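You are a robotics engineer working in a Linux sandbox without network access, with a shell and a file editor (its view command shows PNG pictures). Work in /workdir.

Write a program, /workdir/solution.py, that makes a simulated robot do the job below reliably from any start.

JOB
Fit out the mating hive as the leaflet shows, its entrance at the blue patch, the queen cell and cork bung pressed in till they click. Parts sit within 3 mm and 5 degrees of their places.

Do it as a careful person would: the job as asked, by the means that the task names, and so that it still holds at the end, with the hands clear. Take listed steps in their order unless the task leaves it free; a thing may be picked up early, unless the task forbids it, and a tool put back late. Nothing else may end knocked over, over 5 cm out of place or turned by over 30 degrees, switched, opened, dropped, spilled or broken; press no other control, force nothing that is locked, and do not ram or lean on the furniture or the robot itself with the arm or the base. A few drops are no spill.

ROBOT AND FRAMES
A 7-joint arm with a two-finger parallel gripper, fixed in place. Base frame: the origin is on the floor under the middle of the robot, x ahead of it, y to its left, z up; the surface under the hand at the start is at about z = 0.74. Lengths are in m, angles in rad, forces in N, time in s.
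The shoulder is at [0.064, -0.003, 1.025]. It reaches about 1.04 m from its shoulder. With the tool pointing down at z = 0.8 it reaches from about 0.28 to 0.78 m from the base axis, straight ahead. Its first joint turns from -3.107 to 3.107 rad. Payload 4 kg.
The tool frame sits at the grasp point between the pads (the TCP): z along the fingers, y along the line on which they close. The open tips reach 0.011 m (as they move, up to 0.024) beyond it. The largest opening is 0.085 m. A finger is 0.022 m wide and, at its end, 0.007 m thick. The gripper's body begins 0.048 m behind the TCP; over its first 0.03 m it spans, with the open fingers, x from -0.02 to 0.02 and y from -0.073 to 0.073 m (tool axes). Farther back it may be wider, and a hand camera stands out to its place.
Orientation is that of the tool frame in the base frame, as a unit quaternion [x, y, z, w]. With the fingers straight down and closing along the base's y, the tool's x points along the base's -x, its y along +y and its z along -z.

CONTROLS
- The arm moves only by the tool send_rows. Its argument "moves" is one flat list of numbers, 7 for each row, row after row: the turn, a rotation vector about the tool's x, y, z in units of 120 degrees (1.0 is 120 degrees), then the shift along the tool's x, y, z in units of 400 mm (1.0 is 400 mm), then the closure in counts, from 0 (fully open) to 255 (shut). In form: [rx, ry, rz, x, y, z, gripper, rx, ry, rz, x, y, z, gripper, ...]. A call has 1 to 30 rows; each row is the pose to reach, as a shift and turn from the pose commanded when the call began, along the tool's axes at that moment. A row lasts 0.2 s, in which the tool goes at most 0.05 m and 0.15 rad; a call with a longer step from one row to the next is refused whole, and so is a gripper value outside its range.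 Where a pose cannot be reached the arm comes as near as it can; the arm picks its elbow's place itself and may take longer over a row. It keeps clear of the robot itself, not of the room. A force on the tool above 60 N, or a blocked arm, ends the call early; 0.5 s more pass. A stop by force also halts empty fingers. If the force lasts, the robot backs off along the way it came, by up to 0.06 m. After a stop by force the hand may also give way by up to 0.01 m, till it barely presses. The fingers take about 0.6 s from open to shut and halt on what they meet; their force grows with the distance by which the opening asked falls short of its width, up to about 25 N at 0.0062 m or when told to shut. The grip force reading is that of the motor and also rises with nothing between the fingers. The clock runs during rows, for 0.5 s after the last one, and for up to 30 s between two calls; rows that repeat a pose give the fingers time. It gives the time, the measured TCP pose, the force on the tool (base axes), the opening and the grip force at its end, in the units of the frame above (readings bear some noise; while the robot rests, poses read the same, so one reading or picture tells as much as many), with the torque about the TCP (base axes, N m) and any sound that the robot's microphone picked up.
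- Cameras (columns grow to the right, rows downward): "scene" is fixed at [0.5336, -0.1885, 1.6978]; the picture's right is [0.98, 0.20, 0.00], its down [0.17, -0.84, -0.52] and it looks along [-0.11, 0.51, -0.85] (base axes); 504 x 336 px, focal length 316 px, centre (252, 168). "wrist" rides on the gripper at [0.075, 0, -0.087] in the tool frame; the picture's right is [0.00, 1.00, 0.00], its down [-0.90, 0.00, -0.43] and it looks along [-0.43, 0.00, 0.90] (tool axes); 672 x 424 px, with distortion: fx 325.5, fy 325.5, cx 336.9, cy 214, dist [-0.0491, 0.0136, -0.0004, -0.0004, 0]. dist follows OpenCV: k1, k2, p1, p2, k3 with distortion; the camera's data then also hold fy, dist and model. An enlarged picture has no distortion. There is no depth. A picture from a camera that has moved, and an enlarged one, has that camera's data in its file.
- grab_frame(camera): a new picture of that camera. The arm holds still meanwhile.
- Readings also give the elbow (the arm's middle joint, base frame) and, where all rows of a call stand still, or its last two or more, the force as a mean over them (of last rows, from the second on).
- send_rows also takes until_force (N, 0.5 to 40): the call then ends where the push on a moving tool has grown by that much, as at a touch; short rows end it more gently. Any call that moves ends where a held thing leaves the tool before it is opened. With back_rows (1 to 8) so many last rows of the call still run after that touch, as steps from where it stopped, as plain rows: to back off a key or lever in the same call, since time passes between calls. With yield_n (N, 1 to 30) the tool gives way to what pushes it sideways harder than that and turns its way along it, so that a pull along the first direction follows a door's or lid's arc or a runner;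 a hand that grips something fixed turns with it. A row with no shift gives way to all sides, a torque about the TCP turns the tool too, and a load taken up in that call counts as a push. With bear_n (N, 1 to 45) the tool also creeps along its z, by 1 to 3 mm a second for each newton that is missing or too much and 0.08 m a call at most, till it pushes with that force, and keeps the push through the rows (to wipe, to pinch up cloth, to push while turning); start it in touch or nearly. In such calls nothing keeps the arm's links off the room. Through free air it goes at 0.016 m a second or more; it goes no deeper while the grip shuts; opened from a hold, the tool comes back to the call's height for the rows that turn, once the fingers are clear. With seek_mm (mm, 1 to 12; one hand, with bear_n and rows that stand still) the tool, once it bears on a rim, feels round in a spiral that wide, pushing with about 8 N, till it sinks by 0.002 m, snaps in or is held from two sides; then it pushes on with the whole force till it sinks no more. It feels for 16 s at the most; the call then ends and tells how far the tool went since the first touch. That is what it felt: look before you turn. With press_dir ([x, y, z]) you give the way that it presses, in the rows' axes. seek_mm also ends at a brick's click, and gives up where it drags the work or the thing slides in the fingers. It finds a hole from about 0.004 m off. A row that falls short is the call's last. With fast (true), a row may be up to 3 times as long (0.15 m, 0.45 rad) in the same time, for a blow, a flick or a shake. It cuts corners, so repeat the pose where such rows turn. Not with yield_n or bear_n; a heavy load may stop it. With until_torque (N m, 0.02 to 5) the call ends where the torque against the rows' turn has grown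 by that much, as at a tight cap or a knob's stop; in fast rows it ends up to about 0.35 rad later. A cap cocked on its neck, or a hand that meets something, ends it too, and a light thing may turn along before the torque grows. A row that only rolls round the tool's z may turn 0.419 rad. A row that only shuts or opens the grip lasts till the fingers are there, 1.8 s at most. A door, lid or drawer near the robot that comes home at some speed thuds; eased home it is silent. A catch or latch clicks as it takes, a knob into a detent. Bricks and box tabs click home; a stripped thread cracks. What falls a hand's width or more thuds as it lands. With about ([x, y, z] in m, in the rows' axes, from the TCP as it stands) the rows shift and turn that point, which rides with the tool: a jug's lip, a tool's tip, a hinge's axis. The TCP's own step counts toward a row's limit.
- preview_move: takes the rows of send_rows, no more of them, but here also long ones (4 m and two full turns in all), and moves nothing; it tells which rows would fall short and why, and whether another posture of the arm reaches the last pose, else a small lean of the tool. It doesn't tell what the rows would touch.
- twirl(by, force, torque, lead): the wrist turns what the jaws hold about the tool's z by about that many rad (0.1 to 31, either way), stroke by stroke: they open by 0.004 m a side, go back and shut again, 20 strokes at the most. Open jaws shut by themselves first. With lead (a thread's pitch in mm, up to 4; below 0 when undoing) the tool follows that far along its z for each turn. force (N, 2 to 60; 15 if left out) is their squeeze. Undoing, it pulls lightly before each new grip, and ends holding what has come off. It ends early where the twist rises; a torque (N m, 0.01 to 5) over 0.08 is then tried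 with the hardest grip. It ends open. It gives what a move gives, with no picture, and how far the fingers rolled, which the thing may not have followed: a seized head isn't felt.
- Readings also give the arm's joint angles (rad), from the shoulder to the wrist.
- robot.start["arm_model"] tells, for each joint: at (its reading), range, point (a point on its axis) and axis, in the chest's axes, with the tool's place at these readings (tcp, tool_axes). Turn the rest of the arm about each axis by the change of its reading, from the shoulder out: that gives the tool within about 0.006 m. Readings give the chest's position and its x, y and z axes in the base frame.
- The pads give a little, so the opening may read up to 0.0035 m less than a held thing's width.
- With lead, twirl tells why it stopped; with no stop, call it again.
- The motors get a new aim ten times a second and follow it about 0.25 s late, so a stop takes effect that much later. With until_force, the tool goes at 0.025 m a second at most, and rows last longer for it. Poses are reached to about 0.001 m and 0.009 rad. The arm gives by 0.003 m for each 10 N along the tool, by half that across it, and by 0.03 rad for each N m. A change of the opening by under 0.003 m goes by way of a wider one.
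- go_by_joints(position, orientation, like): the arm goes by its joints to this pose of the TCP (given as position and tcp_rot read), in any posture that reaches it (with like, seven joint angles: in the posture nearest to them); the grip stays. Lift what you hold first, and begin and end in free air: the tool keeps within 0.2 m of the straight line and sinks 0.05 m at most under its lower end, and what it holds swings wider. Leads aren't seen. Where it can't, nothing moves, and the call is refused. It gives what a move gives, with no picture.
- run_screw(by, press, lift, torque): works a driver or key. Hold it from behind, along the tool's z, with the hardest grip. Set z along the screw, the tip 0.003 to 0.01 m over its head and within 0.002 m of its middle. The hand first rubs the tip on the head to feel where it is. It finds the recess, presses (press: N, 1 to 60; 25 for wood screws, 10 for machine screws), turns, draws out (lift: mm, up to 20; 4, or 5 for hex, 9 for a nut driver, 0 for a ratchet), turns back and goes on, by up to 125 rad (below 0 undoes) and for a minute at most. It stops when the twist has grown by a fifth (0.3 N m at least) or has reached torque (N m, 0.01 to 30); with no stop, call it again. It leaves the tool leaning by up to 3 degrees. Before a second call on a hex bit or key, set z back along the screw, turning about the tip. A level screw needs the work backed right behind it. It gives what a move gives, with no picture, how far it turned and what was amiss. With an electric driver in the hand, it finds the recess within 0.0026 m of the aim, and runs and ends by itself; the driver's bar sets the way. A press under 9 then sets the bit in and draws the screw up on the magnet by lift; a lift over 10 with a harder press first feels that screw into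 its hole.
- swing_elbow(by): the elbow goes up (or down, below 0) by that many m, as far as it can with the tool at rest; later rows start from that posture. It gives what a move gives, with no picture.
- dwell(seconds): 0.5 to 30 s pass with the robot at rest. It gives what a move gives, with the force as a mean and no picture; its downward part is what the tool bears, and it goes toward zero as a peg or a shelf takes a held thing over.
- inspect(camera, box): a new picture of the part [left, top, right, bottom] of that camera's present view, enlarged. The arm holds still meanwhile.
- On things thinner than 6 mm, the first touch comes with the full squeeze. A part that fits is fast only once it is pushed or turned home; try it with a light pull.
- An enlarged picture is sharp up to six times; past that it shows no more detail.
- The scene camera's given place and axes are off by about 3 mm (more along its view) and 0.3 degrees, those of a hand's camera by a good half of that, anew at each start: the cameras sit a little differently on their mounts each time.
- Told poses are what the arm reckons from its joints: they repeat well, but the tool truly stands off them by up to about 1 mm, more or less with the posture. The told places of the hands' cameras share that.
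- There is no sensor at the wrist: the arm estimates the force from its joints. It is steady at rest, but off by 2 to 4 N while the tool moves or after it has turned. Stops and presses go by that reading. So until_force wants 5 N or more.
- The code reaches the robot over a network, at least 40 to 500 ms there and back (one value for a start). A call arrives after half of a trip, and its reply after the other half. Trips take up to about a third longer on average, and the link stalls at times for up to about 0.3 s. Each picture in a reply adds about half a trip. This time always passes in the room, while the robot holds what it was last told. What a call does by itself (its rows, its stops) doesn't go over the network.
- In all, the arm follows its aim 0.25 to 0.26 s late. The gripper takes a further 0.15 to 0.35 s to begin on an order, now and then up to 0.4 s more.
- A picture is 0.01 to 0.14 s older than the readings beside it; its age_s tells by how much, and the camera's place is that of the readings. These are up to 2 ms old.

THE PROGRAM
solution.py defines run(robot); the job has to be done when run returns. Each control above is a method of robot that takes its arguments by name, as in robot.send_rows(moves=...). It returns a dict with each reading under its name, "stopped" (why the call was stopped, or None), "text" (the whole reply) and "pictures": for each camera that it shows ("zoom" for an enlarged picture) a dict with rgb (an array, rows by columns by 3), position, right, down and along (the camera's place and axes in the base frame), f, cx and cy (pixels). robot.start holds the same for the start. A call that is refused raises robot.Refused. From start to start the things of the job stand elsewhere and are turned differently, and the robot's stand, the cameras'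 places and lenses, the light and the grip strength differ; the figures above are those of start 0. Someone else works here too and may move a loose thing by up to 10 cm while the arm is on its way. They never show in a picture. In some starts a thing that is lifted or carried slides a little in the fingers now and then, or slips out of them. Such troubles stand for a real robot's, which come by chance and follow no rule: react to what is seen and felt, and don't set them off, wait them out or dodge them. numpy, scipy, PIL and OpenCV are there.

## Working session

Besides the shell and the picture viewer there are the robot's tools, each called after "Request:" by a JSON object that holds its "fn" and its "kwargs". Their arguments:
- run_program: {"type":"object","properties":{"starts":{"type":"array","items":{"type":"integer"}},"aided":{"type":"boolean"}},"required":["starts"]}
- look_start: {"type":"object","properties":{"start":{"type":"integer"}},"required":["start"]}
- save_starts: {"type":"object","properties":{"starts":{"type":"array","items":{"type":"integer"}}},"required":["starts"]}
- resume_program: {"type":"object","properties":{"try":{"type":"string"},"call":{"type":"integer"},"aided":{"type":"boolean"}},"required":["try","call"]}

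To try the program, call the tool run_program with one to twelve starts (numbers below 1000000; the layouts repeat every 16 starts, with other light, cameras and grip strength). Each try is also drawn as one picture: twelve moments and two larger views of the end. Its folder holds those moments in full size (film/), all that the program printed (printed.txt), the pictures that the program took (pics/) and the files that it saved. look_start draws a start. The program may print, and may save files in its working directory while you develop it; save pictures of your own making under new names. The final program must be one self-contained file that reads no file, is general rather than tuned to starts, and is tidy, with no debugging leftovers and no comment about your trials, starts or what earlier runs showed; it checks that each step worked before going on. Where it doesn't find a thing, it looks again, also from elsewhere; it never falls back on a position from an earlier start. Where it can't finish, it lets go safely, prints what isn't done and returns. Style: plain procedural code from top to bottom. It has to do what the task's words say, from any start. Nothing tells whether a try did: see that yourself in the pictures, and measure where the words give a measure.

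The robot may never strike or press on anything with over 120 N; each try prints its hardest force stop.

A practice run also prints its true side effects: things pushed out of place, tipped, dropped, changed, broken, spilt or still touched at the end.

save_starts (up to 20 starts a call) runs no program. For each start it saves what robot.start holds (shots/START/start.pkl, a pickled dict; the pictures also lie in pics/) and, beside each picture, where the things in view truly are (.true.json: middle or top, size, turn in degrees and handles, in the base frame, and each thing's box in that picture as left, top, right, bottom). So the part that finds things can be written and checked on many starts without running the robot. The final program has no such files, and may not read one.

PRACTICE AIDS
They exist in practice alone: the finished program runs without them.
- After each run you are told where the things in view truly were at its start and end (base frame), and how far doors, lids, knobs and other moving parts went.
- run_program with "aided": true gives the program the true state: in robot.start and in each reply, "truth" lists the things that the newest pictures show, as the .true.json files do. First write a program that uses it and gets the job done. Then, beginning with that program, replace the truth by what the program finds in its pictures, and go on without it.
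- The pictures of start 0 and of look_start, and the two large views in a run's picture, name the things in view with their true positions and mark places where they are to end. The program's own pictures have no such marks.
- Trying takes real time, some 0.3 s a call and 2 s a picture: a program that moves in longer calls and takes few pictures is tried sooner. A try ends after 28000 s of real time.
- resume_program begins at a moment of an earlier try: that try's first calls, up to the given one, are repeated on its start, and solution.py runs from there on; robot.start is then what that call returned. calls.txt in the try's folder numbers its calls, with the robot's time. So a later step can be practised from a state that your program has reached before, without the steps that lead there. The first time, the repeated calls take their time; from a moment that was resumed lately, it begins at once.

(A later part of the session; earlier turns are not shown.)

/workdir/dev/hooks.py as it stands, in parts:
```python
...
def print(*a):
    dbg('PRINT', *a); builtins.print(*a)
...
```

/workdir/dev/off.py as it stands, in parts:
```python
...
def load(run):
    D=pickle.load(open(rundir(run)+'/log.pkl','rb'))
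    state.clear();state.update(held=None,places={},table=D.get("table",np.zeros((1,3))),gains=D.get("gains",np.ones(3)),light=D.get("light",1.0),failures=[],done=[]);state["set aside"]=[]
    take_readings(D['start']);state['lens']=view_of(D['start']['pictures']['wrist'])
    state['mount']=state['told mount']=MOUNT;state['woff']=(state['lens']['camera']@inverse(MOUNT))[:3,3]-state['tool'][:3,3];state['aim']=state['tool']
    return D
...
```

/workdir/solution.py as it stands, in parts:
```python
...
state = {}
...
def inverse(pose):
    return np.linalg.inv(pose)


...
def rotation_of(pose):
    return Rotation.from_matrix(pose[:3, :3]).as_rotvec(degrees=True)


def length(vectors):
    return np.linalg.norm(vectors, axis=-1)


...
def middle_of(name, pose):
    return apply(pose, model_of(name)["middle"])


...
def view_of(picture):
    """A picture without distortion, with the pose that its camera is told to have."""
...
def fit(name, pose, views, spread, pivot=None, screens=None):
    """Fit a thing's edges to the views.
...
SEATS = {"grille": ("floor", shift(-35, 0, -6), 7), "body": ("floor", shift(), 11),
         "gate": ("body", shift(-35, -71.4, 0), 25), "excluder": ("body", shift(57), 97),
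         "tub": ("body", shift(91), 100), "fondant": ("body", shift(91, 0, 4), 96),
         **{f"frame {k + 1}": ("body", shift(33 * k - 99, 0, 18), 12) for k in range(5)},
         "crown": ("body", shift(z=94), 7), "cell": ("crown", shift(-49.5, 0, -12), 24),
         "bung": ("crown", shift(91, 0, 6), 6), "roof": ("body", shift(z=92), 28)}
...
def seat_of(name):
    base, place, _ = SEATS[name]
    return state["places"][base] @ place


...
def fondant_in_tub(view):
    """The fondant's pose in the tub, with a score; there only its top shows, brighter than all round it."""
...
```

Request:
{"fn": "run_program", "kwargs": {"starts": [224,225,226,227,228,229,230,231,232,233,234,235], "aided": false}}

```text
start 224: the program ran to its end; ended at 936 s after 638 calls; force stops 0; side effects: none; picture: runs/047_start224/film.png
truly, at the start (base frame, m): hive body middle [0.164, 0.793, 0.79], turned 131.0 degrees; floor grille middle [0.201, 0.41, 0.748], turned -50.0 degrees; feeder tub middle [0.41, 0.248, 0.786], turned -43.0 degrees; comb frame middle [0.58, 0.346, 0.788], turned -45.0 degrees; fondant block middle [0.341, 0.273, 0.78], turned -47.0 degrees; comb frame middle [0.608, 0.318, 0.788], turned -45.0 degrees; comb frame middle [0.636, 0.29, 0.788], turned -45.0 degrees; comb frame middle [0.665, 0.261, 0.788], turned -45.0 degrees; entrance gate middle [0.269, 0.332, 0.771], turned -45.0 degrees; comb frame middle [0.693, 0.233, 0.788], turned -45.0 degrees; crown board middle [0.551, 0.117, 0.753], turned -43.0 degrees; hive roof middle [0.051, 0.634, 0.769], turned -45.0 degrees; queen excluder middle [0.726, 0.2, 0.796], turned -45.0 degrees; queen cell middle [0.258, 0.463, 0.762], turned 45.0 degrees; cork bung middle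 [0.335, 0.386, 0.75], turned 36.0 degrees
truly, at the end (base frame, m): hive body middle [0.438, 0.481, 0.82], turned -45.0 degrees; entrance gate middle [0.366, 0.459, 0.796], turned -45.0 degrees; hive roof middle [0.441, 0.485, 0.891], turned -45.0 degrees; leaflet middle [0.604, 0.614, 0.873], turned -38.0 degrees
The hive is fitted out.

start 225: the program ran to its end; ended at 1307 s after 782 calls; force stops 0; side effects: none; picture: runs/047_start225/film.png
truly, at the start (base frame, m): hive body middle [0.271, 0.647, 0.79], turned -44.0 degrees; floor grille middle [0.238, 0.383, 0.748], turned -49.0 degrees; feeder tub middle [0.47, 0.197, 0.786], turned -53.0 degrees; comb frame middle [0.615, 0.311, 0.788], turned -45.0 degrees; fondant block middle [0.395, 0.269, 0.78], turned -50.0 degrees; comb frame middle [0.643, 0.283, 0.788], turned -45.0 degrees; comb frame middle [0.672, 0.255, 0.788], turned -45.0 degrees; comb frame middle [0.7, 0.226, 0.788], turned -45.0 degrees; entrance gate middle [0.304, 0.297, 0.771], turned -45.0 degrees; comb frame middle [0.728, 0.198, 0.788], turned -45.0 degrees; crown board middle [0.632, 0.07, 0.753], turned -46.0 degrees; hive roof middle [0.113, 0.562, 0.769], turned -44.0 degrees; queen excluder middle [0.762, 0.165, 0.796], turned -45.0 degrees; queen cell middle [0.307, 0.355, 0.759], turned 67.0 degrees; cork bung middle [0.39, 0.349, 0.75], turned 159.0 degrees
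truly, at the end (base frame, m): hive body middle [0.474, 0.447, 0.82], turned -45.0 degrees; entrance gate middle [0.402, 0.425, 0.796], turned -45.0 degrees; hive roof middle [0.476, 0.45, 0.891], turned -45.0 degrees; leaflet middle [0.688, 0.563, 0.873], turned -52.0 degrees
The hive is fitted out.

start 226: the program ran to its end; ended at 1250 s after 745 calls; force stops 0; side effects: none; picture: runs/047_start226/film.png
truly, at the start (base frame, m): hive body middle [0.532, 0.32, 0.79], turned -87.0 degrees; floor grille middle [0.285, 0.168, 0.748], turned -100.0 degrees; feeder tub middle [0.303, -0.105, 0.786], turned 91.0 degrees; comb frame middle [0.505, -0.165, 0.788], turned -90.0 degrees; fondant block middle [0.333, -0.034, 0.78], turned -84.0 degrees; comb frame middle [0.505, -0.205, 0.788], turned -90.0 degrees; comb frame middle [0.505, -0.245, 0.788], turned -90.0 degrees; comb frame middle [0.505, -0.285, 0.788], turned -90.0 degrees; entrance gate middle [0.275, 0.045, 0.771], turned -90.0 degrees; comb frame middle [0.505, -0.325, 0.788], turned -90.0 degrees; crown board middle [0.346, -0.312, 0.753], turned -88.0 degrees; hive roof middle [0.338, 0.399, 0.769], turned -89.0 degrees; queen excluder middle [0.505, -0.372, 0.796], turned -90.0 degrees; queen cell middle [0.363, 0.07, 0.759], turned -57.0 degrees; cork bung middle [0.366, 0.039, 0.75], turned -8.0 degrees
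truly, at the end (base frame, m): hive body middle [0.501, 0.031, 0.82], turned -90.0 degrees; entrance gate middle [0.435, 0.065, 0.796], turned 90.0 degrees; hive roof middle [0.506, 0.031, 0.891], turned -90.0 degrees; leaflet middle [0.78, 0.011, 0.873], turned -106.0 degrees
The hive is fitted out.

start 227: the program ran to its end; ended at 1359 s after 899 calls; force stops 0; side effects: none; picture: runs/047_start227/film.png
truly, at the start (base frame, m): hive body middle [0.241, 0.764, 0.79], turned -46.0 degrees; floor grille middle [0.226, 0.416, 0.748], turned -49.0 degrees; feeder tub middle [0.446, 0.209, 0.786], turned -48.0 degrees; comb frame middle [0.58, 0.346, 0.788], turned -45.0 degrees; fondant block middle [0.369, 0.329, 0.78], turned -62.0 degrees; comb frame middle [0.608, 0.318, 0.788], turned -45.0 degrees; comb frame middle [0.636, 0.29, 0.788], turned -45.0 degrees; comb frame middle [0.665, 0.261, 0.788], turned -45.0 degrees; entrance gate middle [0.269, 0.332, 0.771], turned -45.0 degrees; comb frame middle [0.693, 0.233, 0.788], turned -45.0 degrees; crown board middle [0.615, 0.072, 0.753], turned -38.0 degrees; hive roof middle [0.07, 0.641, 0.769], turned -41.0 degrees; queen excluder middle [0.726, 0.2, 0.796], turned -45.0 degrees; queen cell middle [0.235, 0.579, 0.759], turned -128.0 degrees; cork bung middle [0.453, 0.65, 0.75], turned 95.0 degrees
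truly, at the end (base frame, m): hive body middle [0.438, 0.481, 0.82], turned -45.0 degrees; entrance gate middle [0.366, 0.459, 0.796], turned -45.0 degrees; hive roof middle [0.443, 0.484, 0.891], turned -45.0 degrees; leaflet middle [0.681, 0.633, 0.873], turned -43.0 degrees
The hive is fitted out.

start 228: the program ran to its end; ended at 1094 s after 718 calls; force stops 0; side effects: none; picture: runs/047_start228/film.png
truly, at the start (base frame, m): hive body middle [0.332, 0.832, 0.79], turned -27.0 degrees; floor grille middle [0.232, 0.414, 0.748], turned -55.0 degrees; feeder tub middle [0.435, 0.191, 0.786], turned -49.0 degrees; comb frame middle [0.615, 0.311, 0.788], turned -45.0 degrees; fondant block middle [0.381, 0.243, 0.78], turned -47.0 degrees; comb frame middle [0.644, 0.283, 0.788], turned -45.0 degrees; comb frame middle [0.672, 0.254, 0.788], turned -45.0 degrees; comb frame middle [0.7, 0.226, 0.788], turned -45.0 degrees; entrance gate middle [0.304, 0.297, 0.771], turned -45.0 degrees; comb frame middle [0.728, 0.198, 0.788], turned -45.0 degrees; crown board middle [0.593, 0.066, 0.753], turned -45.0 degrees; hive roof middle [0.111, 0.606, 0.769], turned -48.0 degrees; queen excluder middle [0.762, 0.164, 0.796], turned -45.0 degrees; queen cell middle [0.33, 0.416, 0.759], turned -45.0 degrees; cork bung middle [0.374, 0.338, 0.75], turned -4.0 degrees
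truly, at the end (base frame, m): hive body middle [0.473, 0.445, 0.82], turned -45.0 degrees; entrance gate middle [0.402, 0.423, 0.796], turned -45.0 degrees; hive roof middle [0.476, 0.45, 0.891], turned -45.0 degrees; leaflet middle [0.669, 0.565, 0.873], turned -51.0 degrees
The hive is fitted out.

start 229: the program ran to its end; ended at 974 s after 682 calls; force stops 0; side effects: none; picture: runs/047_start229/film.png
truly, at the start (base frame, m): hive body middle [0.604, 0.423, 0.79], turned 9.0 degrees; floor grille middle [0.282, 0.144, 0.748], turned -95.0 degrees; feeder tub middle [0.335, -0.135, 0.786], turned -99.0 degrees; comb frame middle [0.505, -0.165, 0.788], turned -90.0 degrees; fondant block middle [0.339, -0.032, 0.78], turned -76.0 degrees; comb frame middle [0.505, -0.205, 0.788], turned -90.0 degrees; comb frame middle [0.505, -0.245, 0.788], turned -90.0 degrees; comb frame middle [0.505, -0.285, 0.788], turned -90.0 degrees; entrance gate middle [0.275, 0.045, 0.771], turned -90.0 degrees; comb frame middle [0.505, -0.325, 0.788], turned -90.0 degrees; crown board middle [0.332, -0.335, 0.753], turned -81.0 degrees; hive roof middle [0.321, 0.369, 0.769], turned 83.0 degrees; queen excluder middle [0.505, -0.372, 0.796], turned -90.0 degrees; queen cell middle [0.36, 0.145, 0.762], turned 0.0 degrees; cork bung middle [0.358, 0.047, 0.75], turned -69.0 degrees; leaflet middle [0.759, 0.052, 0.873], turned -98.0 degrees
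truly, at the end (base frame, m): hive body middle [0.5, 0.031, 0.82], turned -90.0 degrees; entrance gate middle [0.433, 0.065, 0.796], turned 90.0 degrees; hive roof middle [0.505, 0.031, 0.891], turned 90.0 degrees; leaflet middle [0.759, 0.052, 0.873], turned -98.0 degrees
The hive is fitted out.

start 230: the program ran to its end; ended at 949 s after 661 calls; force stops 0; side effects: none; picture: runs/047_start230/film.png
truly, at the start (base frame, m): hive body middle [0.218, 0.747, 0.79], turned -42.0 degrees; floor grille middle [0.156, 0.445, 0.748], turned 49.0 degrees; feeder tub middle [0.368, 0.283, 0.786], turned -45.0 degrees; comb frame middle [0.545, 0.382, 0.788], turned -45.0 degrees; fondant block middle [0.334, 0.345, 0.78], turned -53.0 degrees; comb frame middle [0.573, 0.353, 0.788], turned -45.0 degrees; comb frame middle [0.601, 0.325, 0.788], turned -45.0 degrees; comb frame middle [0.629, 0.297, 0.788], turned -45.0 degrees; entrance gate middle [0.233, 0.368, 0.771], turned -45.0 degrees; comb frame middle [0.658, 0.269, 0.788], turned -45.0 degrees; crown board middle [0.52, 0.165, 0.753], turned -51.0 degrees; hive roof middle [0.044, 0.652, 0.769], turned -47.0 degrees; queen excluder middle [0.691, 0.235, 0.796], turned -45.0 degrees; queen cell middle [0.223, 0.498, 0.762], turned 45.0 degrees; cork bung middle [0.317, 0.425, 0.75], turned -33.0 degrees
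truly, at the end (base frame, m): hive body middle [0.403, 0.517, 0.82], turned -45.0 degrees; entrance gate middle [0.332, 0.495, 0.796], turned -45.0 degrees; hive roof middle [0.407, 0.521, 0.891], turned -45.0 degrees; leaflet middle [0.555, 0.701, 0.873], turned -43.0 degrees
The hive is fitted out.

start 231: the program ran to its end; ended at 1481 s after 750 calls; force stops 0; side effects: none; picture: runs/047_start231/film.png
truly, at the start (base frame, m): hive body middle [0.24, 0.836, 0.79], turned -115.0 degrees; floor grille middle [0.169, 0.387, 0.748], turned -29.0 degrees; feeder tub middle [0.359, 0.21, 0.786], turned -54.0 degrees; comb frame middle [0.544, 0.311, 0.788], turned -45.0 degrees; fondant block middle [0.309, 0.269, 0.78], turned -46.0 degrees; comb frame middle [0.573, 0.283, 0.788], turned -45.0 degrees; comb frame middle [0.601, 0.255, 0.788], turned -45.0 degrees; comb frame middle [0.629, 0.226, 0.788], turned -45.0 degrees; entrance gate middle [0.233, 0.297, 0.771], turned -45.0 degrees; comb frame middle [0.658, 0.198, 0.788], turned -45.0 degrees; crown board middle [0.527, 0.091, 0.753], turned -44.0 degrees; hive roof middle [0.046, 0.62, 0.769], turned -49.0 degrees; queen excluder middle [0.691, 0.165, 0.796], turned -45.0 degrees; queen cell middle [0.209, 0.462, 0.759], turned -158.0 degrees; cork bung middle [0.304, 0.34, 0.75], turned 46.0 degrees
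truly, at the end (base frame, m): hive body middle [0.402, 0.446, 0.82], turned -45.0 degrees; entrance gate middle [0.331, 0.424, 0.796], turned -45.0 degrees; hive roof middle [0.406, 0.45, 0.891], turned -45.0 degrees; leaflet middle [0.62, 0.643, 0.873], turned -33.0 degrees
The hive is fitted out.

start 232: the program ran to its end; ended at 1536 s after 924 calls; force stops 0; side effects: none; picture: runs/047_start232/film.png
truly, at the start (base frame, m): hive body middle [0.594, 0.338, 0.79], turned 87.0 degrees; floor grille middle [0.332, 0.094, 0.748], turned -88.0 degrees; feeder tub middle [0.379, -0.195, 0.786], turned -101.0 degrees; comb frame middle [0.555, -0.215, 0.788], turned -90.0 degrees; fondant block middle [0.393, -0.089, 0.78], turned -91.0 degrees; comb frame middle [0.555, -0.255, 0.788], turned -90.0 degrees; comb frame middle [0.555, -0.295, 0.788], turned -90.0 degrees; comb frame middle [0.555, -0.335, 0.788], turned -90.0 degrees; entrance gate middle [0.325, -0.005, 0.771], turned -90.0 degrees; comb frame middle [0.555, -0.375, 0.788], turned -90.0 degrees; crown board middle [0.382, -0.388, 0.753], turned -93.0 degrees; hive roof middle [0.376, 0.313, 0.769], turned -92.0 degrees; queen excluder middle [0.555, -0.422, 0.796], turned -90.0 degrees; queen cell middle [0.481, 0.191, 0.759], turned -173.0 degrees; cork bung middle [0.421, -0.015, 0.75], turned 41.0 degrees
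truly, at the end (base frame, m): hive body middle [0.55, -0.019, 0.82], turned -90.0 degrees; entrance gate middle [0.484, 0.015, 0.796], turned 90.0 degrees; hive roof middle [0.556, -0.02, 0.891], turned 90.0 degrees; leaflet middle [0.836, -0.021, 0.873], turned -85.0 degrees
The hive is fitted out.

start 233: the program ran to its end; ended at 1220 s after 751 calls; force stops 0; side effects: none; picture: runs/047_start233/film.png
truly, at the start (base frame, m): hive body middle [0.299, 0.761, 0.79], turned -60.0 degrees; floor grille middle [0.28, 0.339, 0.748], turned -45.0 degrees; feeder tub middle [0.482, 0.188, 0.786], turned -51.0 degrees; comb frame middle [0.651, 0.276, 0.788], turned -45.0 degrees; fondant block middle [0.419, 0.229, 0.78], turned -37.0 degrees; comb frame middle [0.679, 0.247, 0.788], turned -45.0 degrees; comb frame middle [0.707, 0.219, 0.788], turned -45.0 degrees; comb frame middle [0.735, 0.191, 0.788], turned -45.0 degrees; entrance gate middle [0.339, 0.262, 0.771], turned -45.0 degrees; comb frame middle [0.764, 0.162, 0.788], turned -45.0 degrees; crown board middle [0.616, 0.055, 0.753], turned -50.0 degrees; hive roof middle [0.096, 0.665, 0.769], turned -44.0 degrees; queen excluder middle [0.797, 0.129, 0.796], turned -45.0 degrees; queen cell middle [0.267, 0.534, 0.759], turned -103.0 degrees; cork bung middle [0.346, 0.518, 0.75], turned -115.0 degrees
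truly, at the end (base frame, m): hive body middle [0.51, 0.41, 0.82], turned -45.0 degrees; entrance gate middle [0.439, 0.388, 0.796], turned -45.0 degrees; hive roof middle [0.514, 0.413, 0.891], turned 135.0 degrees; leaflet middle [0.722, 0.491, 0.873], turned -49.0 degrees
The hive is fitted out.

start 234: the program ran to its end; ended at 1560 s after 858 calls; force stops 0; side effects: none; picture: runs/047_start234/film.png
truly, at the start (base frame, m): hive body middle [0.596, 0.391, 0.79], turned 86.0 degrees; floor grille middle [0.343, 0.141, 0.748], turned -101.0 degrees; feeder tub middle [0.354, -0.195, 0.786], turned -117.0 degrees; comb frame middle [0.555, -0.215, 0.788], turned -90.0 degrees; fondant block middle [0.387, -0.072, 0.78], turned -136.0 degrees; comb frame middle [0.555, -0.255, 0.788], turned -90.0 degrees; comb frame middle [0.555, -0.295, 0.788], turned -90.0 degrees; comb frame middle [0.555, -0.335, 0.788], turned -90.0 degrees; entrance gate middle [0.325, -0.005, 0.771], turned -90.0 degrees; comb frame middle [0.555, -0.375, 0.788], turned -90.0 degrees; crown board middle [0.374, -0.446, 0.753], turned -97.0 degrees; hive roof middle [0.379, 0.372, 0.769], turned 89.0 degrees; queen excluder middle [0.555, -0.422, 0.796], turned -90.0 degrees; queen cell middle [0.45, 0.133, 0.759], turned -10.0 degrees; cork bung middle [0.405, 0.023, 0.75], turned 4.0 degrees; leaflet middle [0.843, 0.029, 0.873], turned -81.0 degrees
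truly, at the end (base frame, m): hive body middle [0.55, -0.019, 0.82], turned -90.0 degrees; entrance gate middle [0.484, 0.015, 0.796], turned -90.0 degrees; hive roof middle [0.555, -0.019, 0.891], turned -90.0 degrees; leaflet middle [0.843, 0.029, 0.873], turned -81.0 degrees
The hive is fitted out.

start 235: the program ran to its end; ended at 1039 s after 717 calls; force stops 0; side effects: none; picture: runs/047_start235/film.png
truly, at the start (base frame, m): hive body middle [0.193, 0.729, 0.79], turned -49.0 degrees; floor grille middle [0.15, 0.386, 0.748], turned -41.0 degrees; feeder tub middle [0.638, 0.379, 0.786], turned -137.0 degrees; comb frame middle [0.545, 0.311, 0.788], turned -45.0 degrees; fondant block middle [0.346, 0.224, 0.78], turned -46.0 degrees; comb frame middle [0.573, 0.283, 0.788], turned -45.0 degrees; comb frame middle [0.601, 0.254, 0.788], turned -45.0 degrees; comb frame middle [0.629, 0.226, 0.788], turned -45.0 degrees; entrance gate middle [0.233, 0.297, 0.771], turned -45.0 degrees; comb frame middle [0.658, 0.198, 0.788], turned -45.0 degrees; crown board middle [0.523, 0.083, 0.753], turned -41.0 degrees; hive roof middle [0.039, 0.602, 0.769], turned -53.0 degrees; queen excluder middle [0.691, 0.164, 0.796], turned -45.0 degrees; queen cell middle [0.223, 0.428, 0.762], turned 45.0 degrees; cork bung middle [0.316, 0.313, 0.75], turned 133.0 degrees
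truly, at the end (base frame, m): hive body middle [0.402, 0.446, 0.82], turned -45.0 degrees; entrance gate middle [0.331, 0.423, 0.796], turned -45.0 degrees; hive roof middle [0.406, 0.45, 0.891], turned -45.0 degrees; leaflet middle [0.615, 0.641, 0.873], turned -53.0 degrees
The hive is fitted out.
```

```bash
cd /workdir; cmp solution.py bak/final_b.py && echo same; python3 tmp/ver.py 047 len; python3 tmp/ver.py 047 f5 2; for w in bung cell gate grille; do python3 tmp/ver.py 047 $w; done; python3 - <<'E'
import cv2,numpy as np
I=[cv2.resize(cv2.imread('/workdir/tmp/v_%s.png'%w),(960,452),interpolation=cv2.INTER_AREA) for w in('bung','cell','gate','grille')]
cv2.imwrite('/workdir/tmp/b.png',np.vstack([np.hstack(I[:2]),np.hstack(I[2:])]))
E
```

```text
same
224 grille:39 body:40 gate:42 excluder:37 tub:34 fondant:38 f1:36 f2:39 f3:36 f4:39 f5:51 crown:35 cell:36 bung:36 roof:32
225 grille:42 body:38 gate:44 excluder:38 tub:34 fondant:79 f1:36 f2:36 f3:80 f4:39 f5:47 crown:35 cell:111 bung:38 roof:34
226 grille:42 body:38 gate:44 excluder:38 tub:83 fondant:37 f1:35 f2:39 f3:39 f4:39 f5:44 crown:35 cell:108 bung:37 roof:34
227 grille:39 body:110 gate:42 excluder:36 tub:33 fondant:37 f1:35 f2:100 f3:39 f4:39 f5:47 crown:35 cell:182 bung:35 roof:34
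228 grille:40 body:43 gate:43 excluder:39 tub:54 fondant:38 f1:36 f2:39 f3:39 f4:39 f5:47 crown:35 cell:108 bung:36 roof:35
229 grille:43 body:40 gate:43 excluder:39 tub:54 fondant:79 f1:36 f2:39 f3:39 f4:36 f5:44 crown:35 cell:36 bung:37 roof:36
230 grille:41 body:38 gate:44 excluder:39 tub:53 fondant:61 f1:36 f2:39 f3:39 f4:39 f5:47 crown:35 cell:36 bung:36 roof:31
231 grille:93 body:40 gate:44 excluder:40 tub:53 fondant:99 f1:36 f2:36 f3:39 f4:39 f5:47 crown:34 cell:37 bung:35 roof:34
232 grille:43 body:40 gate:43 excluder:38 tub:34 fondant:38 f1:129 f2:100 f3:36 f4:39 f5:122 crown:35 cell:105 bung:38 roof:37
233 grille:42 body:38 gate:43 excluder:39 tub:34 fondant:38 f1:167 f2:36 f3:39 f4:38 f5:47 crown:34 cell:35 bung:35 roof:35
234 grille:41 body:93 gate:115 excluder:38 tub:35 fondant:97 f1:36 f2:35 f3:96 f4:38 f5:44 crown:34 cell:36 bung:37 roof:37
235 grille:40 body:38 gate:45 excluder:39 tub:36 fondant:78 f1:36 f2:39 f3:39 f4:39 f5:47 crown:35 cell:36 bung:91 roof:34
```

View /workdir/tmp/v_f5.png

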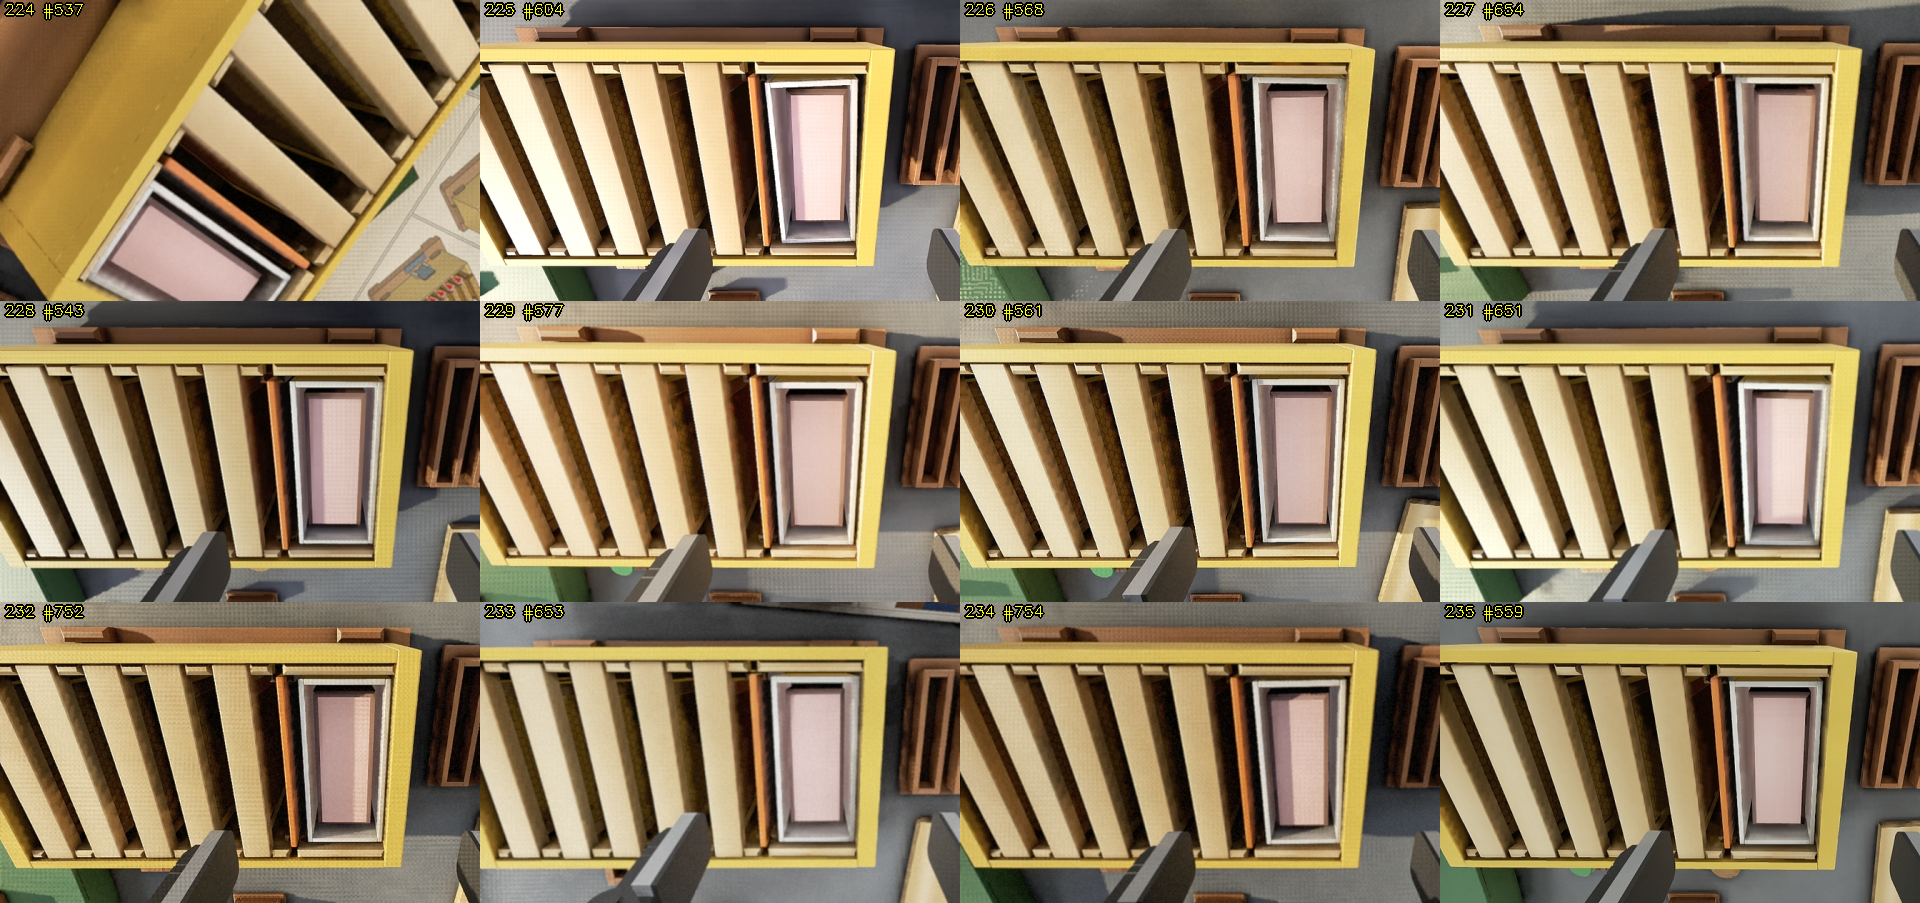

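View /workdir/tmp/b.png

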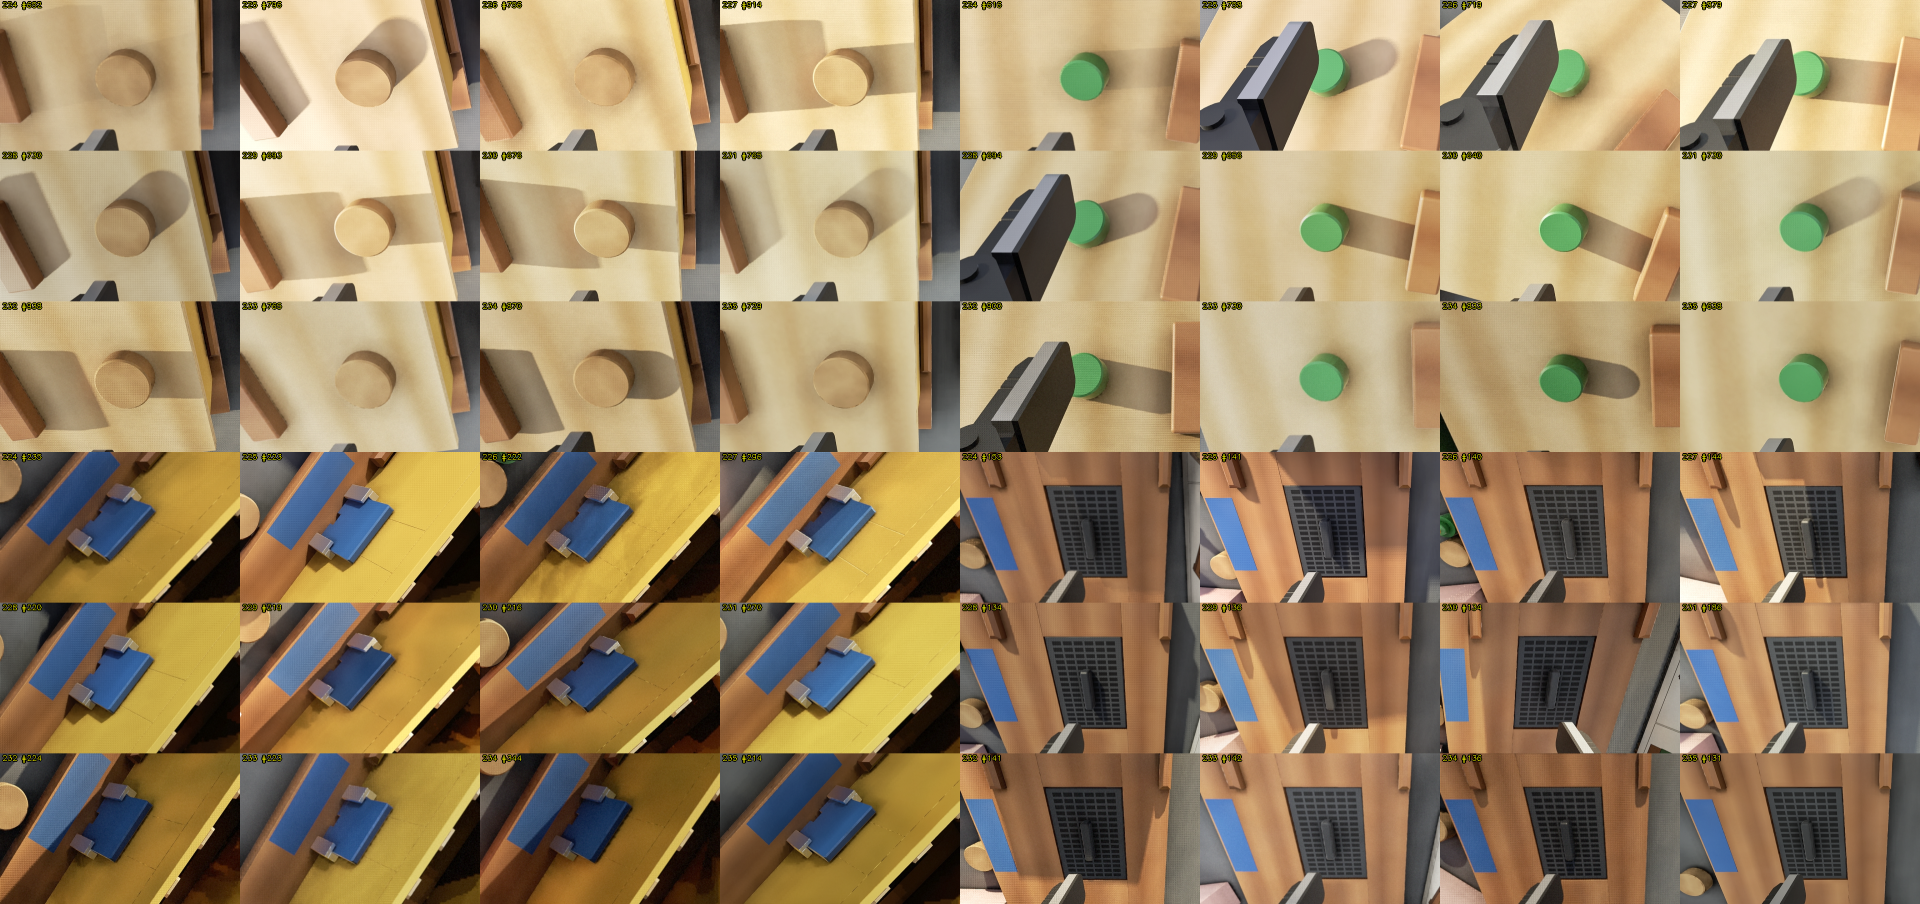

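```bash
cd /workdir; python3 tmp/step.py 047 10 tmp/a.png 225:f3 226:tub 227:body 227:f2 227:cell:all 231:grille 232:f1 232:f2 232:f5 233:f1 234:body 234:gate 234:f3 235:bung | tr '\n' ';'; echo; sed -n '/^def view_of/,/^def /p;/^def snap/,/^def /p;/^def fit(/,/^def /p;/^def screens_for/,/^def /p' solution.py
```

```text
225:f3 12;226:tub 16;227:body 22;227:f2 22;227:cell:all 39;231:grille 19;232:f1 29;232:f2 22;232:f5 27;233:f1 35;234:body 19;234:gate 23;234:f3 21;235:bung 21;
def view_of(picture):
    """A picture without distortion, with the pose that its camera is told to have."""
    rgb, focal = np.ascontiguousarray(picture["rgb"]), picture["f"]
    centre = np.array([picture["cx"], picture["cy"]]) - 0.5
    if picture.get("dist") is not None:
        lens = np.array([[focal, 0, centre[0]], [0, focal, centre[1]], [0, 0, 1]])
        rgb = cv2.undistort(rgb, lens, np.array(picture["dist"], float))
    told = shift(*(np.array(picture["position"]) * 1000))
    told[:3, :3] = Rotation.from_matrix(np.array([picture["right"], picture["down"], picture["along"]]).T).as_matrix()
    smooth = cv2.GaussianBlur(rgb.astype(np.float32), (0, 0), 0.8)
    return {"rgb": smooth, "focal": focal, "centre": centre, "size": np.array(rgb.shape[1::-1]),
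            "camera": told, "screens": []}


def project(view, points):
def snap(points=None, margin=12.0):
    """A picture from the hand, once it is at rest."""
    order("dwell", seconds=0.5)
    view = enlarged("wrist", dict(state["lens"], camera=state["tool"] @ state["mount"]), points, margin)
    state["tool"][:3, :3] = (view["camera"] @ inverse(MOUNT))[:3, :3]
    view["tool"] = state["tool"]
    view["camera"] = view["tool"] @ state["mount"]
    view["screens"] = [(hand_model(state["opening"])["fingers"], view["tool"], 1.0)]
    return view


def screens_for(name):
def screens_for(name):
    return [(model_of(other), pose, -0.4) for other, pose in state["places"].items() if other != name]


def visible_dots(name, pose, view, screens):
def fit(name, pose, views, spread, pivot=None, screens=None):
    """Fit a thing's edges to the views.

    spread is how far the pose may be off: along and about the axes of the pivot.
    Gives the pose, the share of its edges that were found, and its firmness.
    """
    spread = np.maximum(np.array(spread, float), 1e-3)
    shape = model_of(name)
    pivot = shift(*apply(pose, shape["middle"])) if pivot is None else pivot
    screens = screens_for(name) if screens is None else screens
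    trust = shape["spacing"] / 20
    widest = max(spread[:3].max(), np.radians(spread[3:].max()) * shape["size"] / 2)
    starts = np.random.default_rng(0).normal(size=(80, 6)) * np.linspace(0, 1.6, 80)[:, None] ** 0.5
    total, support, firmness = np.zeros(6), 0.0, np.eye(6)
    for moves, reach, first_blur in ((starts, 3.0, 0.3 * widest), (0.15 * starts[::4], 0.6, 0.05 * widest),
                                     (starts[:1], 0.1, 0.0)):
        dots = [(view, *visible_dots(name, pose, view, screens)) for view in views]
        profiles = [edge_profiles(name, *seen, pivot, spread, reach) for seen in dots if len(seen[1]) > 5]
        if not profiles:
            return pose, 0.0, firmness
        if shape["plain"]:
            balance(profiles)
        blurs = [first_blur * 0.6 ** k for k in range(8) if first_blur * 0.6 ** k > 0.3] + [0.25]
        move, support, firmness = pull_to_edges(profiles, moves, -total, blurs, trust)
        total = total + move
        moved = pivot @ shift(*(move * spread)[:3]) @ turn(*(move * spread)[3:])
        pose, pivot = moved @ inverse(pivot) @ pose, moved
    return pose, support, firmness / np.outer(spread, spread)


def solve_mount(views, hive):
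```

View /workdir/tmp/a.png

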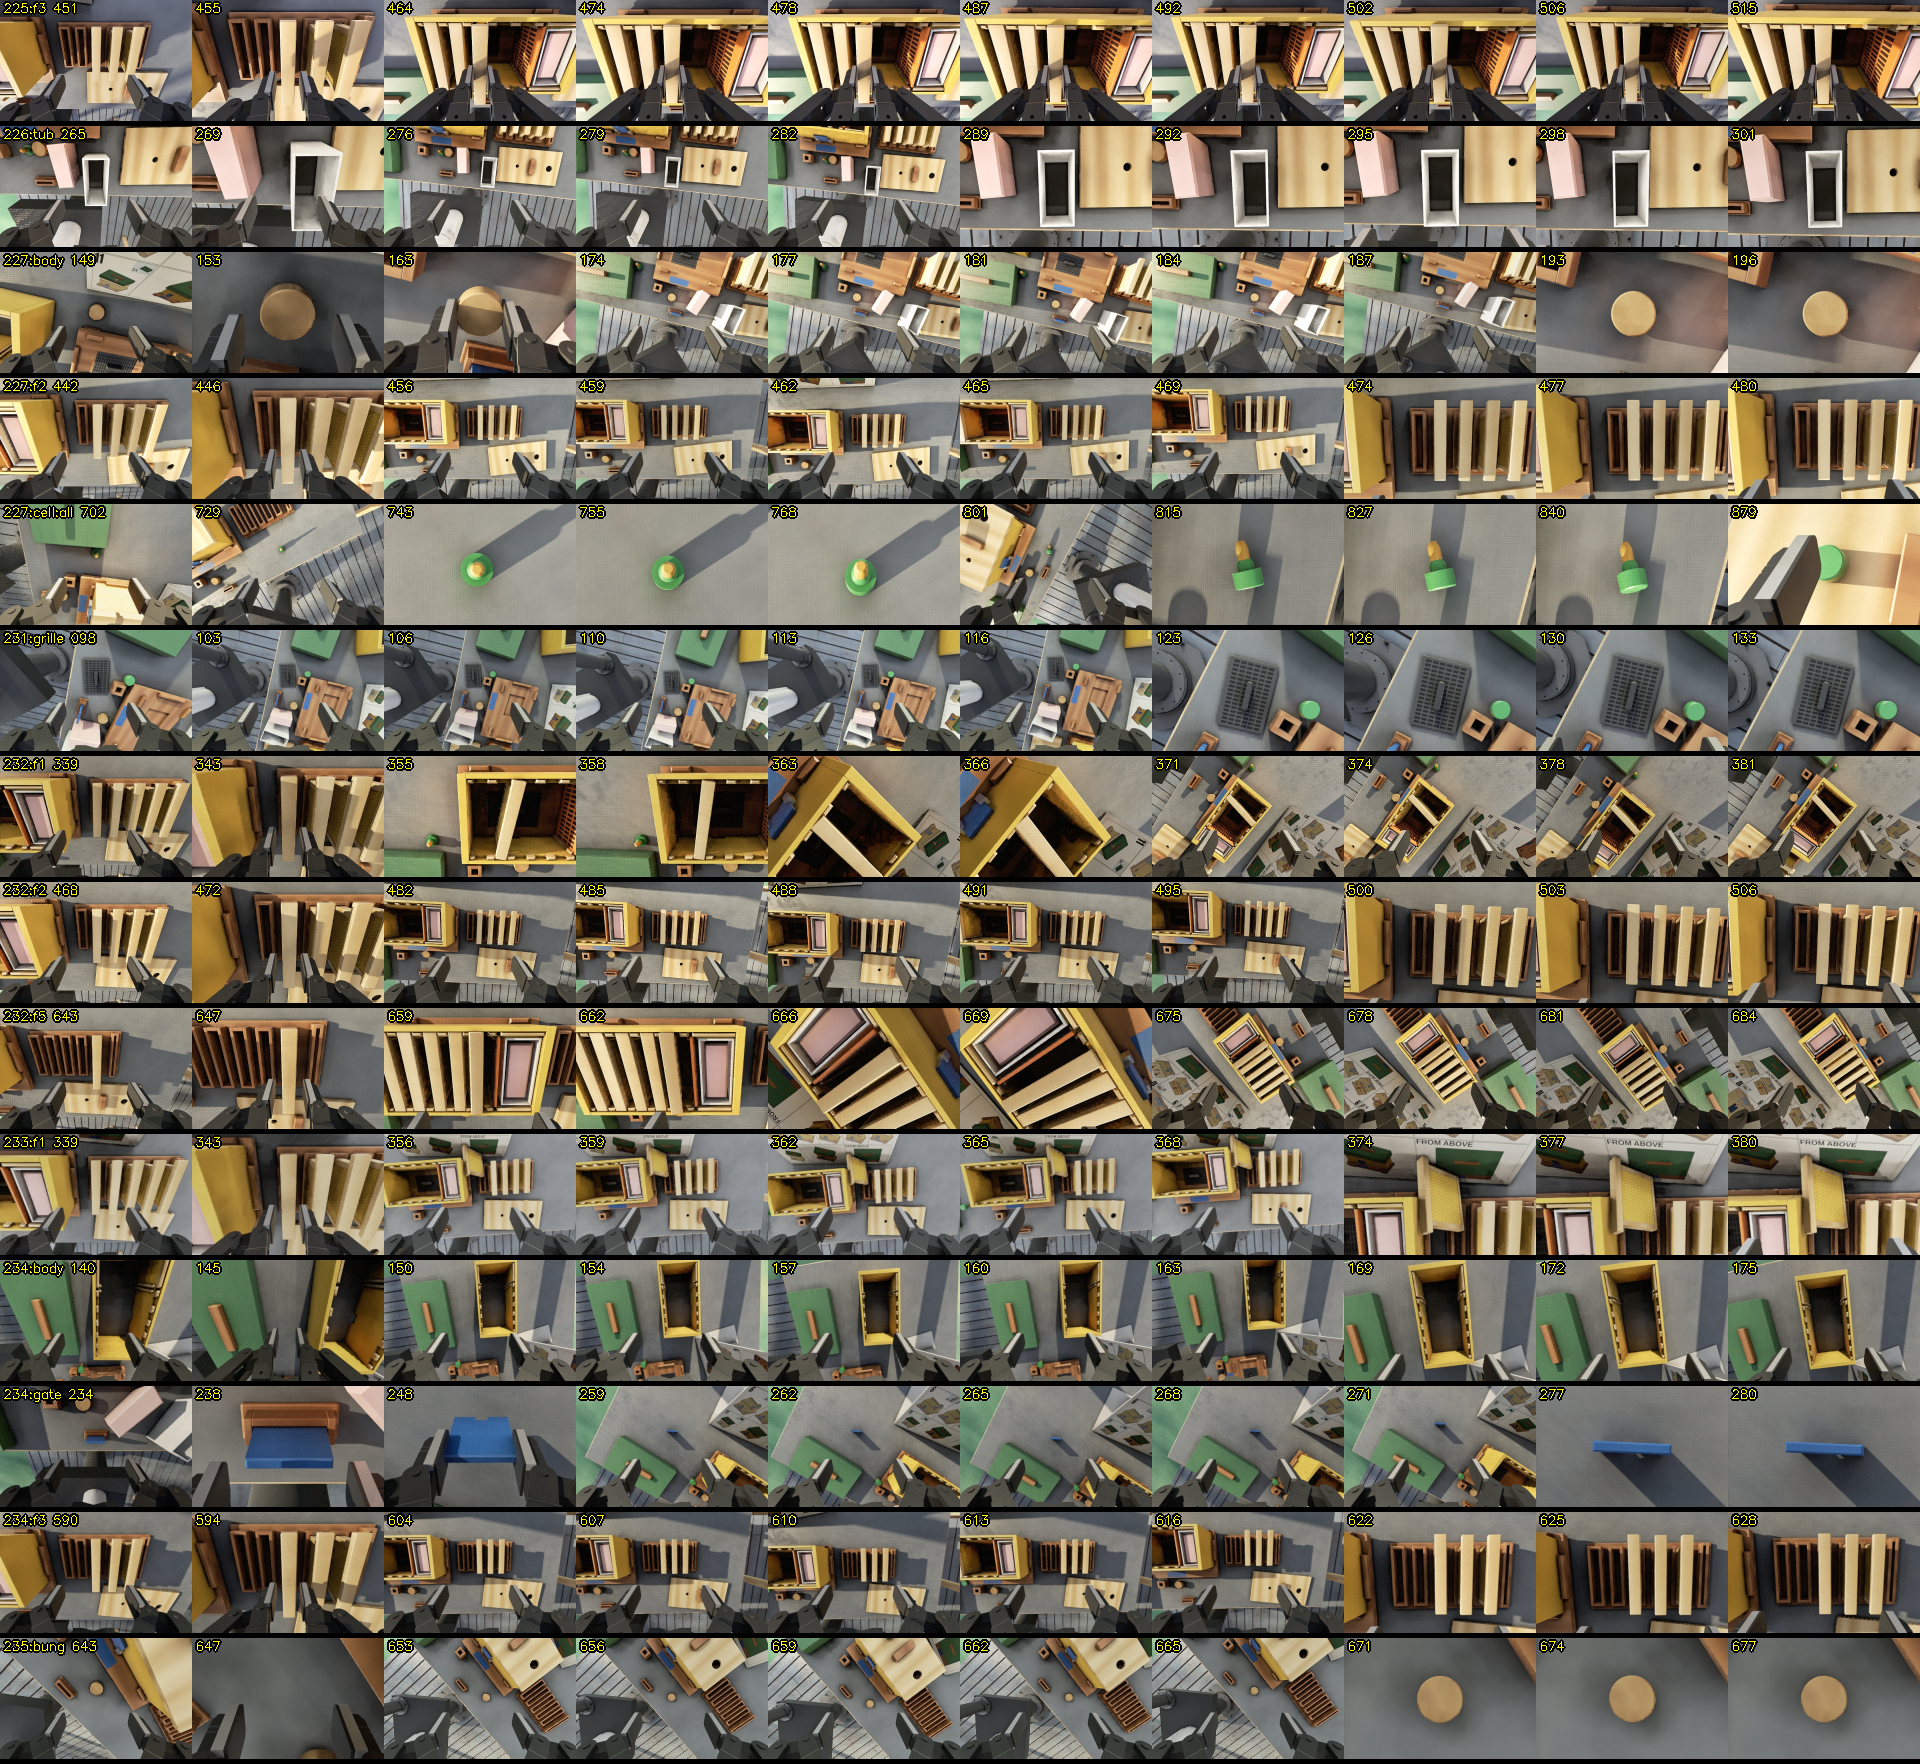

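```bash
cd /workdir; cat > tmp/loose.py <<'E'
import glob,json,os,cv2,numpy as np
exec(open('/workdir/solution.py').read())
import pickle
lay=pickle.load(open('tmp/lay.pkl','rb'))
for d in sorted(glob.glob('runs/046_*'))+sorted(glob.glob('runs/047_*')):
    s=int(d[-3:])
    P=sorted(glob.glob(d+'/pics/*.png'),key=lambda p:int(os.path.basename(p).split('_')[0]))
    sc=[i for i,p in enumerate(P) if 'scene' in p]
    def V(p):
        j=json.load(open(p[:-3]+'json'));j['rgb']=cv2.imread(p)[...,::-1];return view_of(j)
    vt,vf=V(P[sc[13]-2]),V(P[sc[13]-1])
    state.clear();state.update(held=None,places={},table=np.zeros((1,3)),gains=np.ones(3),light=1.0,done=[])
    out=[]
    for n,v in(('tub',vt),('fondant',vf)):
        body=lay[s%16]['floor']
        for sp in((4,4,3,.4,.4,.6),(1,1,1,.2,.2,.3)):
            state['places']={'floor':body,'body':body}
            for k in SEATS:
                if k not in('body','crown','cell','bung','roof'): state['places'][k]=seat_of(k)
            body,sup,_=fit('body',body,[v],sp)
        state['places']={'floor':body,'body':body}
        for k in SEATS:
            if k not in('body','crown','cell','bung','roof'): state['places'][k]=seat_of(k)
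        if n=='tub': p,q,_=fit('tub',seat_of('tub'),[v],(2.5,2.5,.3,.1,.1,2))
        else: q,p=fondant_in_tub(v)
        e=inverse(seat_of(n))@p
        out.append('%s off %.1f mm, %.1f deg (fit %.2f, body %.2f)'%(n,length(middle_of(n,p)-middle_of(n,seat_of(n))),length(rotation_of(e)),q,sup))
    print(s,' | '.join(out),flush=True)
E
timeout 500 python3 tmp/loose.py
```

```text
212 tub off 0.8 mm, 0.0 deg (fit 0.77, body 0.67) | fondant off 0.9 mm, 0.8 deg (fit 0.85, body 0.63)
213 tub off 0.5 mm, 1.3 deg (fit 0.77, body 0.70) | fondant off 0.6 mm, 0.0 deg (fit 0.84, body 0.66)
214 tub off 0.7 mm, 1.2 deg (fit 0.72, body 0.77) | fondant off 1.2 mm, 0.0 deg (fit 0.75, body 0.74)
215 tub off 1.2 mm, 0.2 deg (fit 0.55, body 0.68) | fondant off 1.6 mm, 0.0 deg (fit 0.83, body 0.67)
216 tub off 1.7 mm, 0.0 deg (fit 0.75, body 0.68) | fondant off 0.9 mm, 1.6 deg (fit 0.84, body 0.68)
217 tub off 0.6 mm, 0.0 deg (fit 0.87, body 0.75) | fondant off 1.3 mm, 0.0 deg (fit 0.83, body 0.77)
218 tub off 0.7 mm, 0.3 deg (fit 0.75, body 0.71) | fondant off 0.4 mm, 0.8 deg (fit 0.84, body 0.70)
219 tub off 1.1 mm, 0.1 deg (fit 0.72, body 0.77) | fondant off 1.1 mm, 0.8 deg (fit 0.79, body 0.76)
220 tub off 1.4 mm, 0.1 deg (fit 0.79, body 0.67) | fondant off 0.6 mm, 0.8 deg (fit 0.83, body 0.65)
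221 tub off 1.1 mm, 0.1 deg (fit 0.85, body 0.75) | fondant off 0.4 mm, 0.0 deg (fit 0.84, body 0.79)
222 tub off 0.3 mm, 1.6 deg (fit 0.73, body 0.68) | fondant off 0.9 mm, 0.8 deg (fit 0.82, body 0.70)
223 tub off 0.7 mm, 1.1 deg (fit 0.75, body 0.66) | fondant off 0.8 mm, 0.0 deg (fit 0.82, body 0.67)
224 tub off 0.6 mm, 0.4 deg (fit 0.48, body 0.57) | fondant off 0.9 mm, 0.8 deg (fit 0.84, body 0.61)
225 tub off 1.3 mm, 2.2 deg (fit 0.71, body 0.68) | fondant off 1.1 mm, 0.0 deg (fit 0.84, body 0.63)
226 tub off 1.0 mm, 0.6 deg (fit 0.69, body 0.68) | fondant off 1.3 mm, 0.8 deg (fit 0.82, body 0.66)
227 tub off 0.6 mm, 0.1 deg (fit 0.70, body 0.73) | fondant off 1.1 mm, 0.8 deg (fit 0.76, body 0.74)
228 tub off 1.1 mm, 0.2 deg (fit 0.71, body 0.68) | fondant off 0.4 mm, 0.0 deg (fit 0.83, body 0.64)
229 tub off 1.4 mm, 0.1 deg (fit 0.67, body 0.71) | fondant off 1.6 mm, 0.0 deg (fit 0.74, body 0.73)
230 tub off 0.3 mm, 0.2 deg (fit 0.72, body 0.79) | fondant off 1.3 mm, 0.0 deg (fit 0.77, body 0.78)
231 tub off 2.1 mm, 1.0 deg (fit 0.64, body 0.70) | fondant off 0.4 mm, 1.6 deg (fit 0.82, body 0.65)
232 tub off 0.8 mm, 0.1 deg (fit 0.71, body 0.75) | fondant off 0.6 mm, 0.0 deg (fit 0.82, body 0.72)
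233 tub off 0.4 mm, 0.1 deg (fit 0.60, body 0.54) | fondant off 1.6 mm, 0.8 deg (fit 0.43, body 0.54)
234 tub off 0.6 mm, 1.2 deg (fit 0.65, body 0.67) | fondant off 1.4 mm, 1.6 deg (fit 0.79, body 0.69)
235 tub off 0.8 mm, 0.4 deg (fit 0.78, body 0.70) | fondant off 0.9 mm, 0.0 deg (fit 0.84, body 0.68)
```

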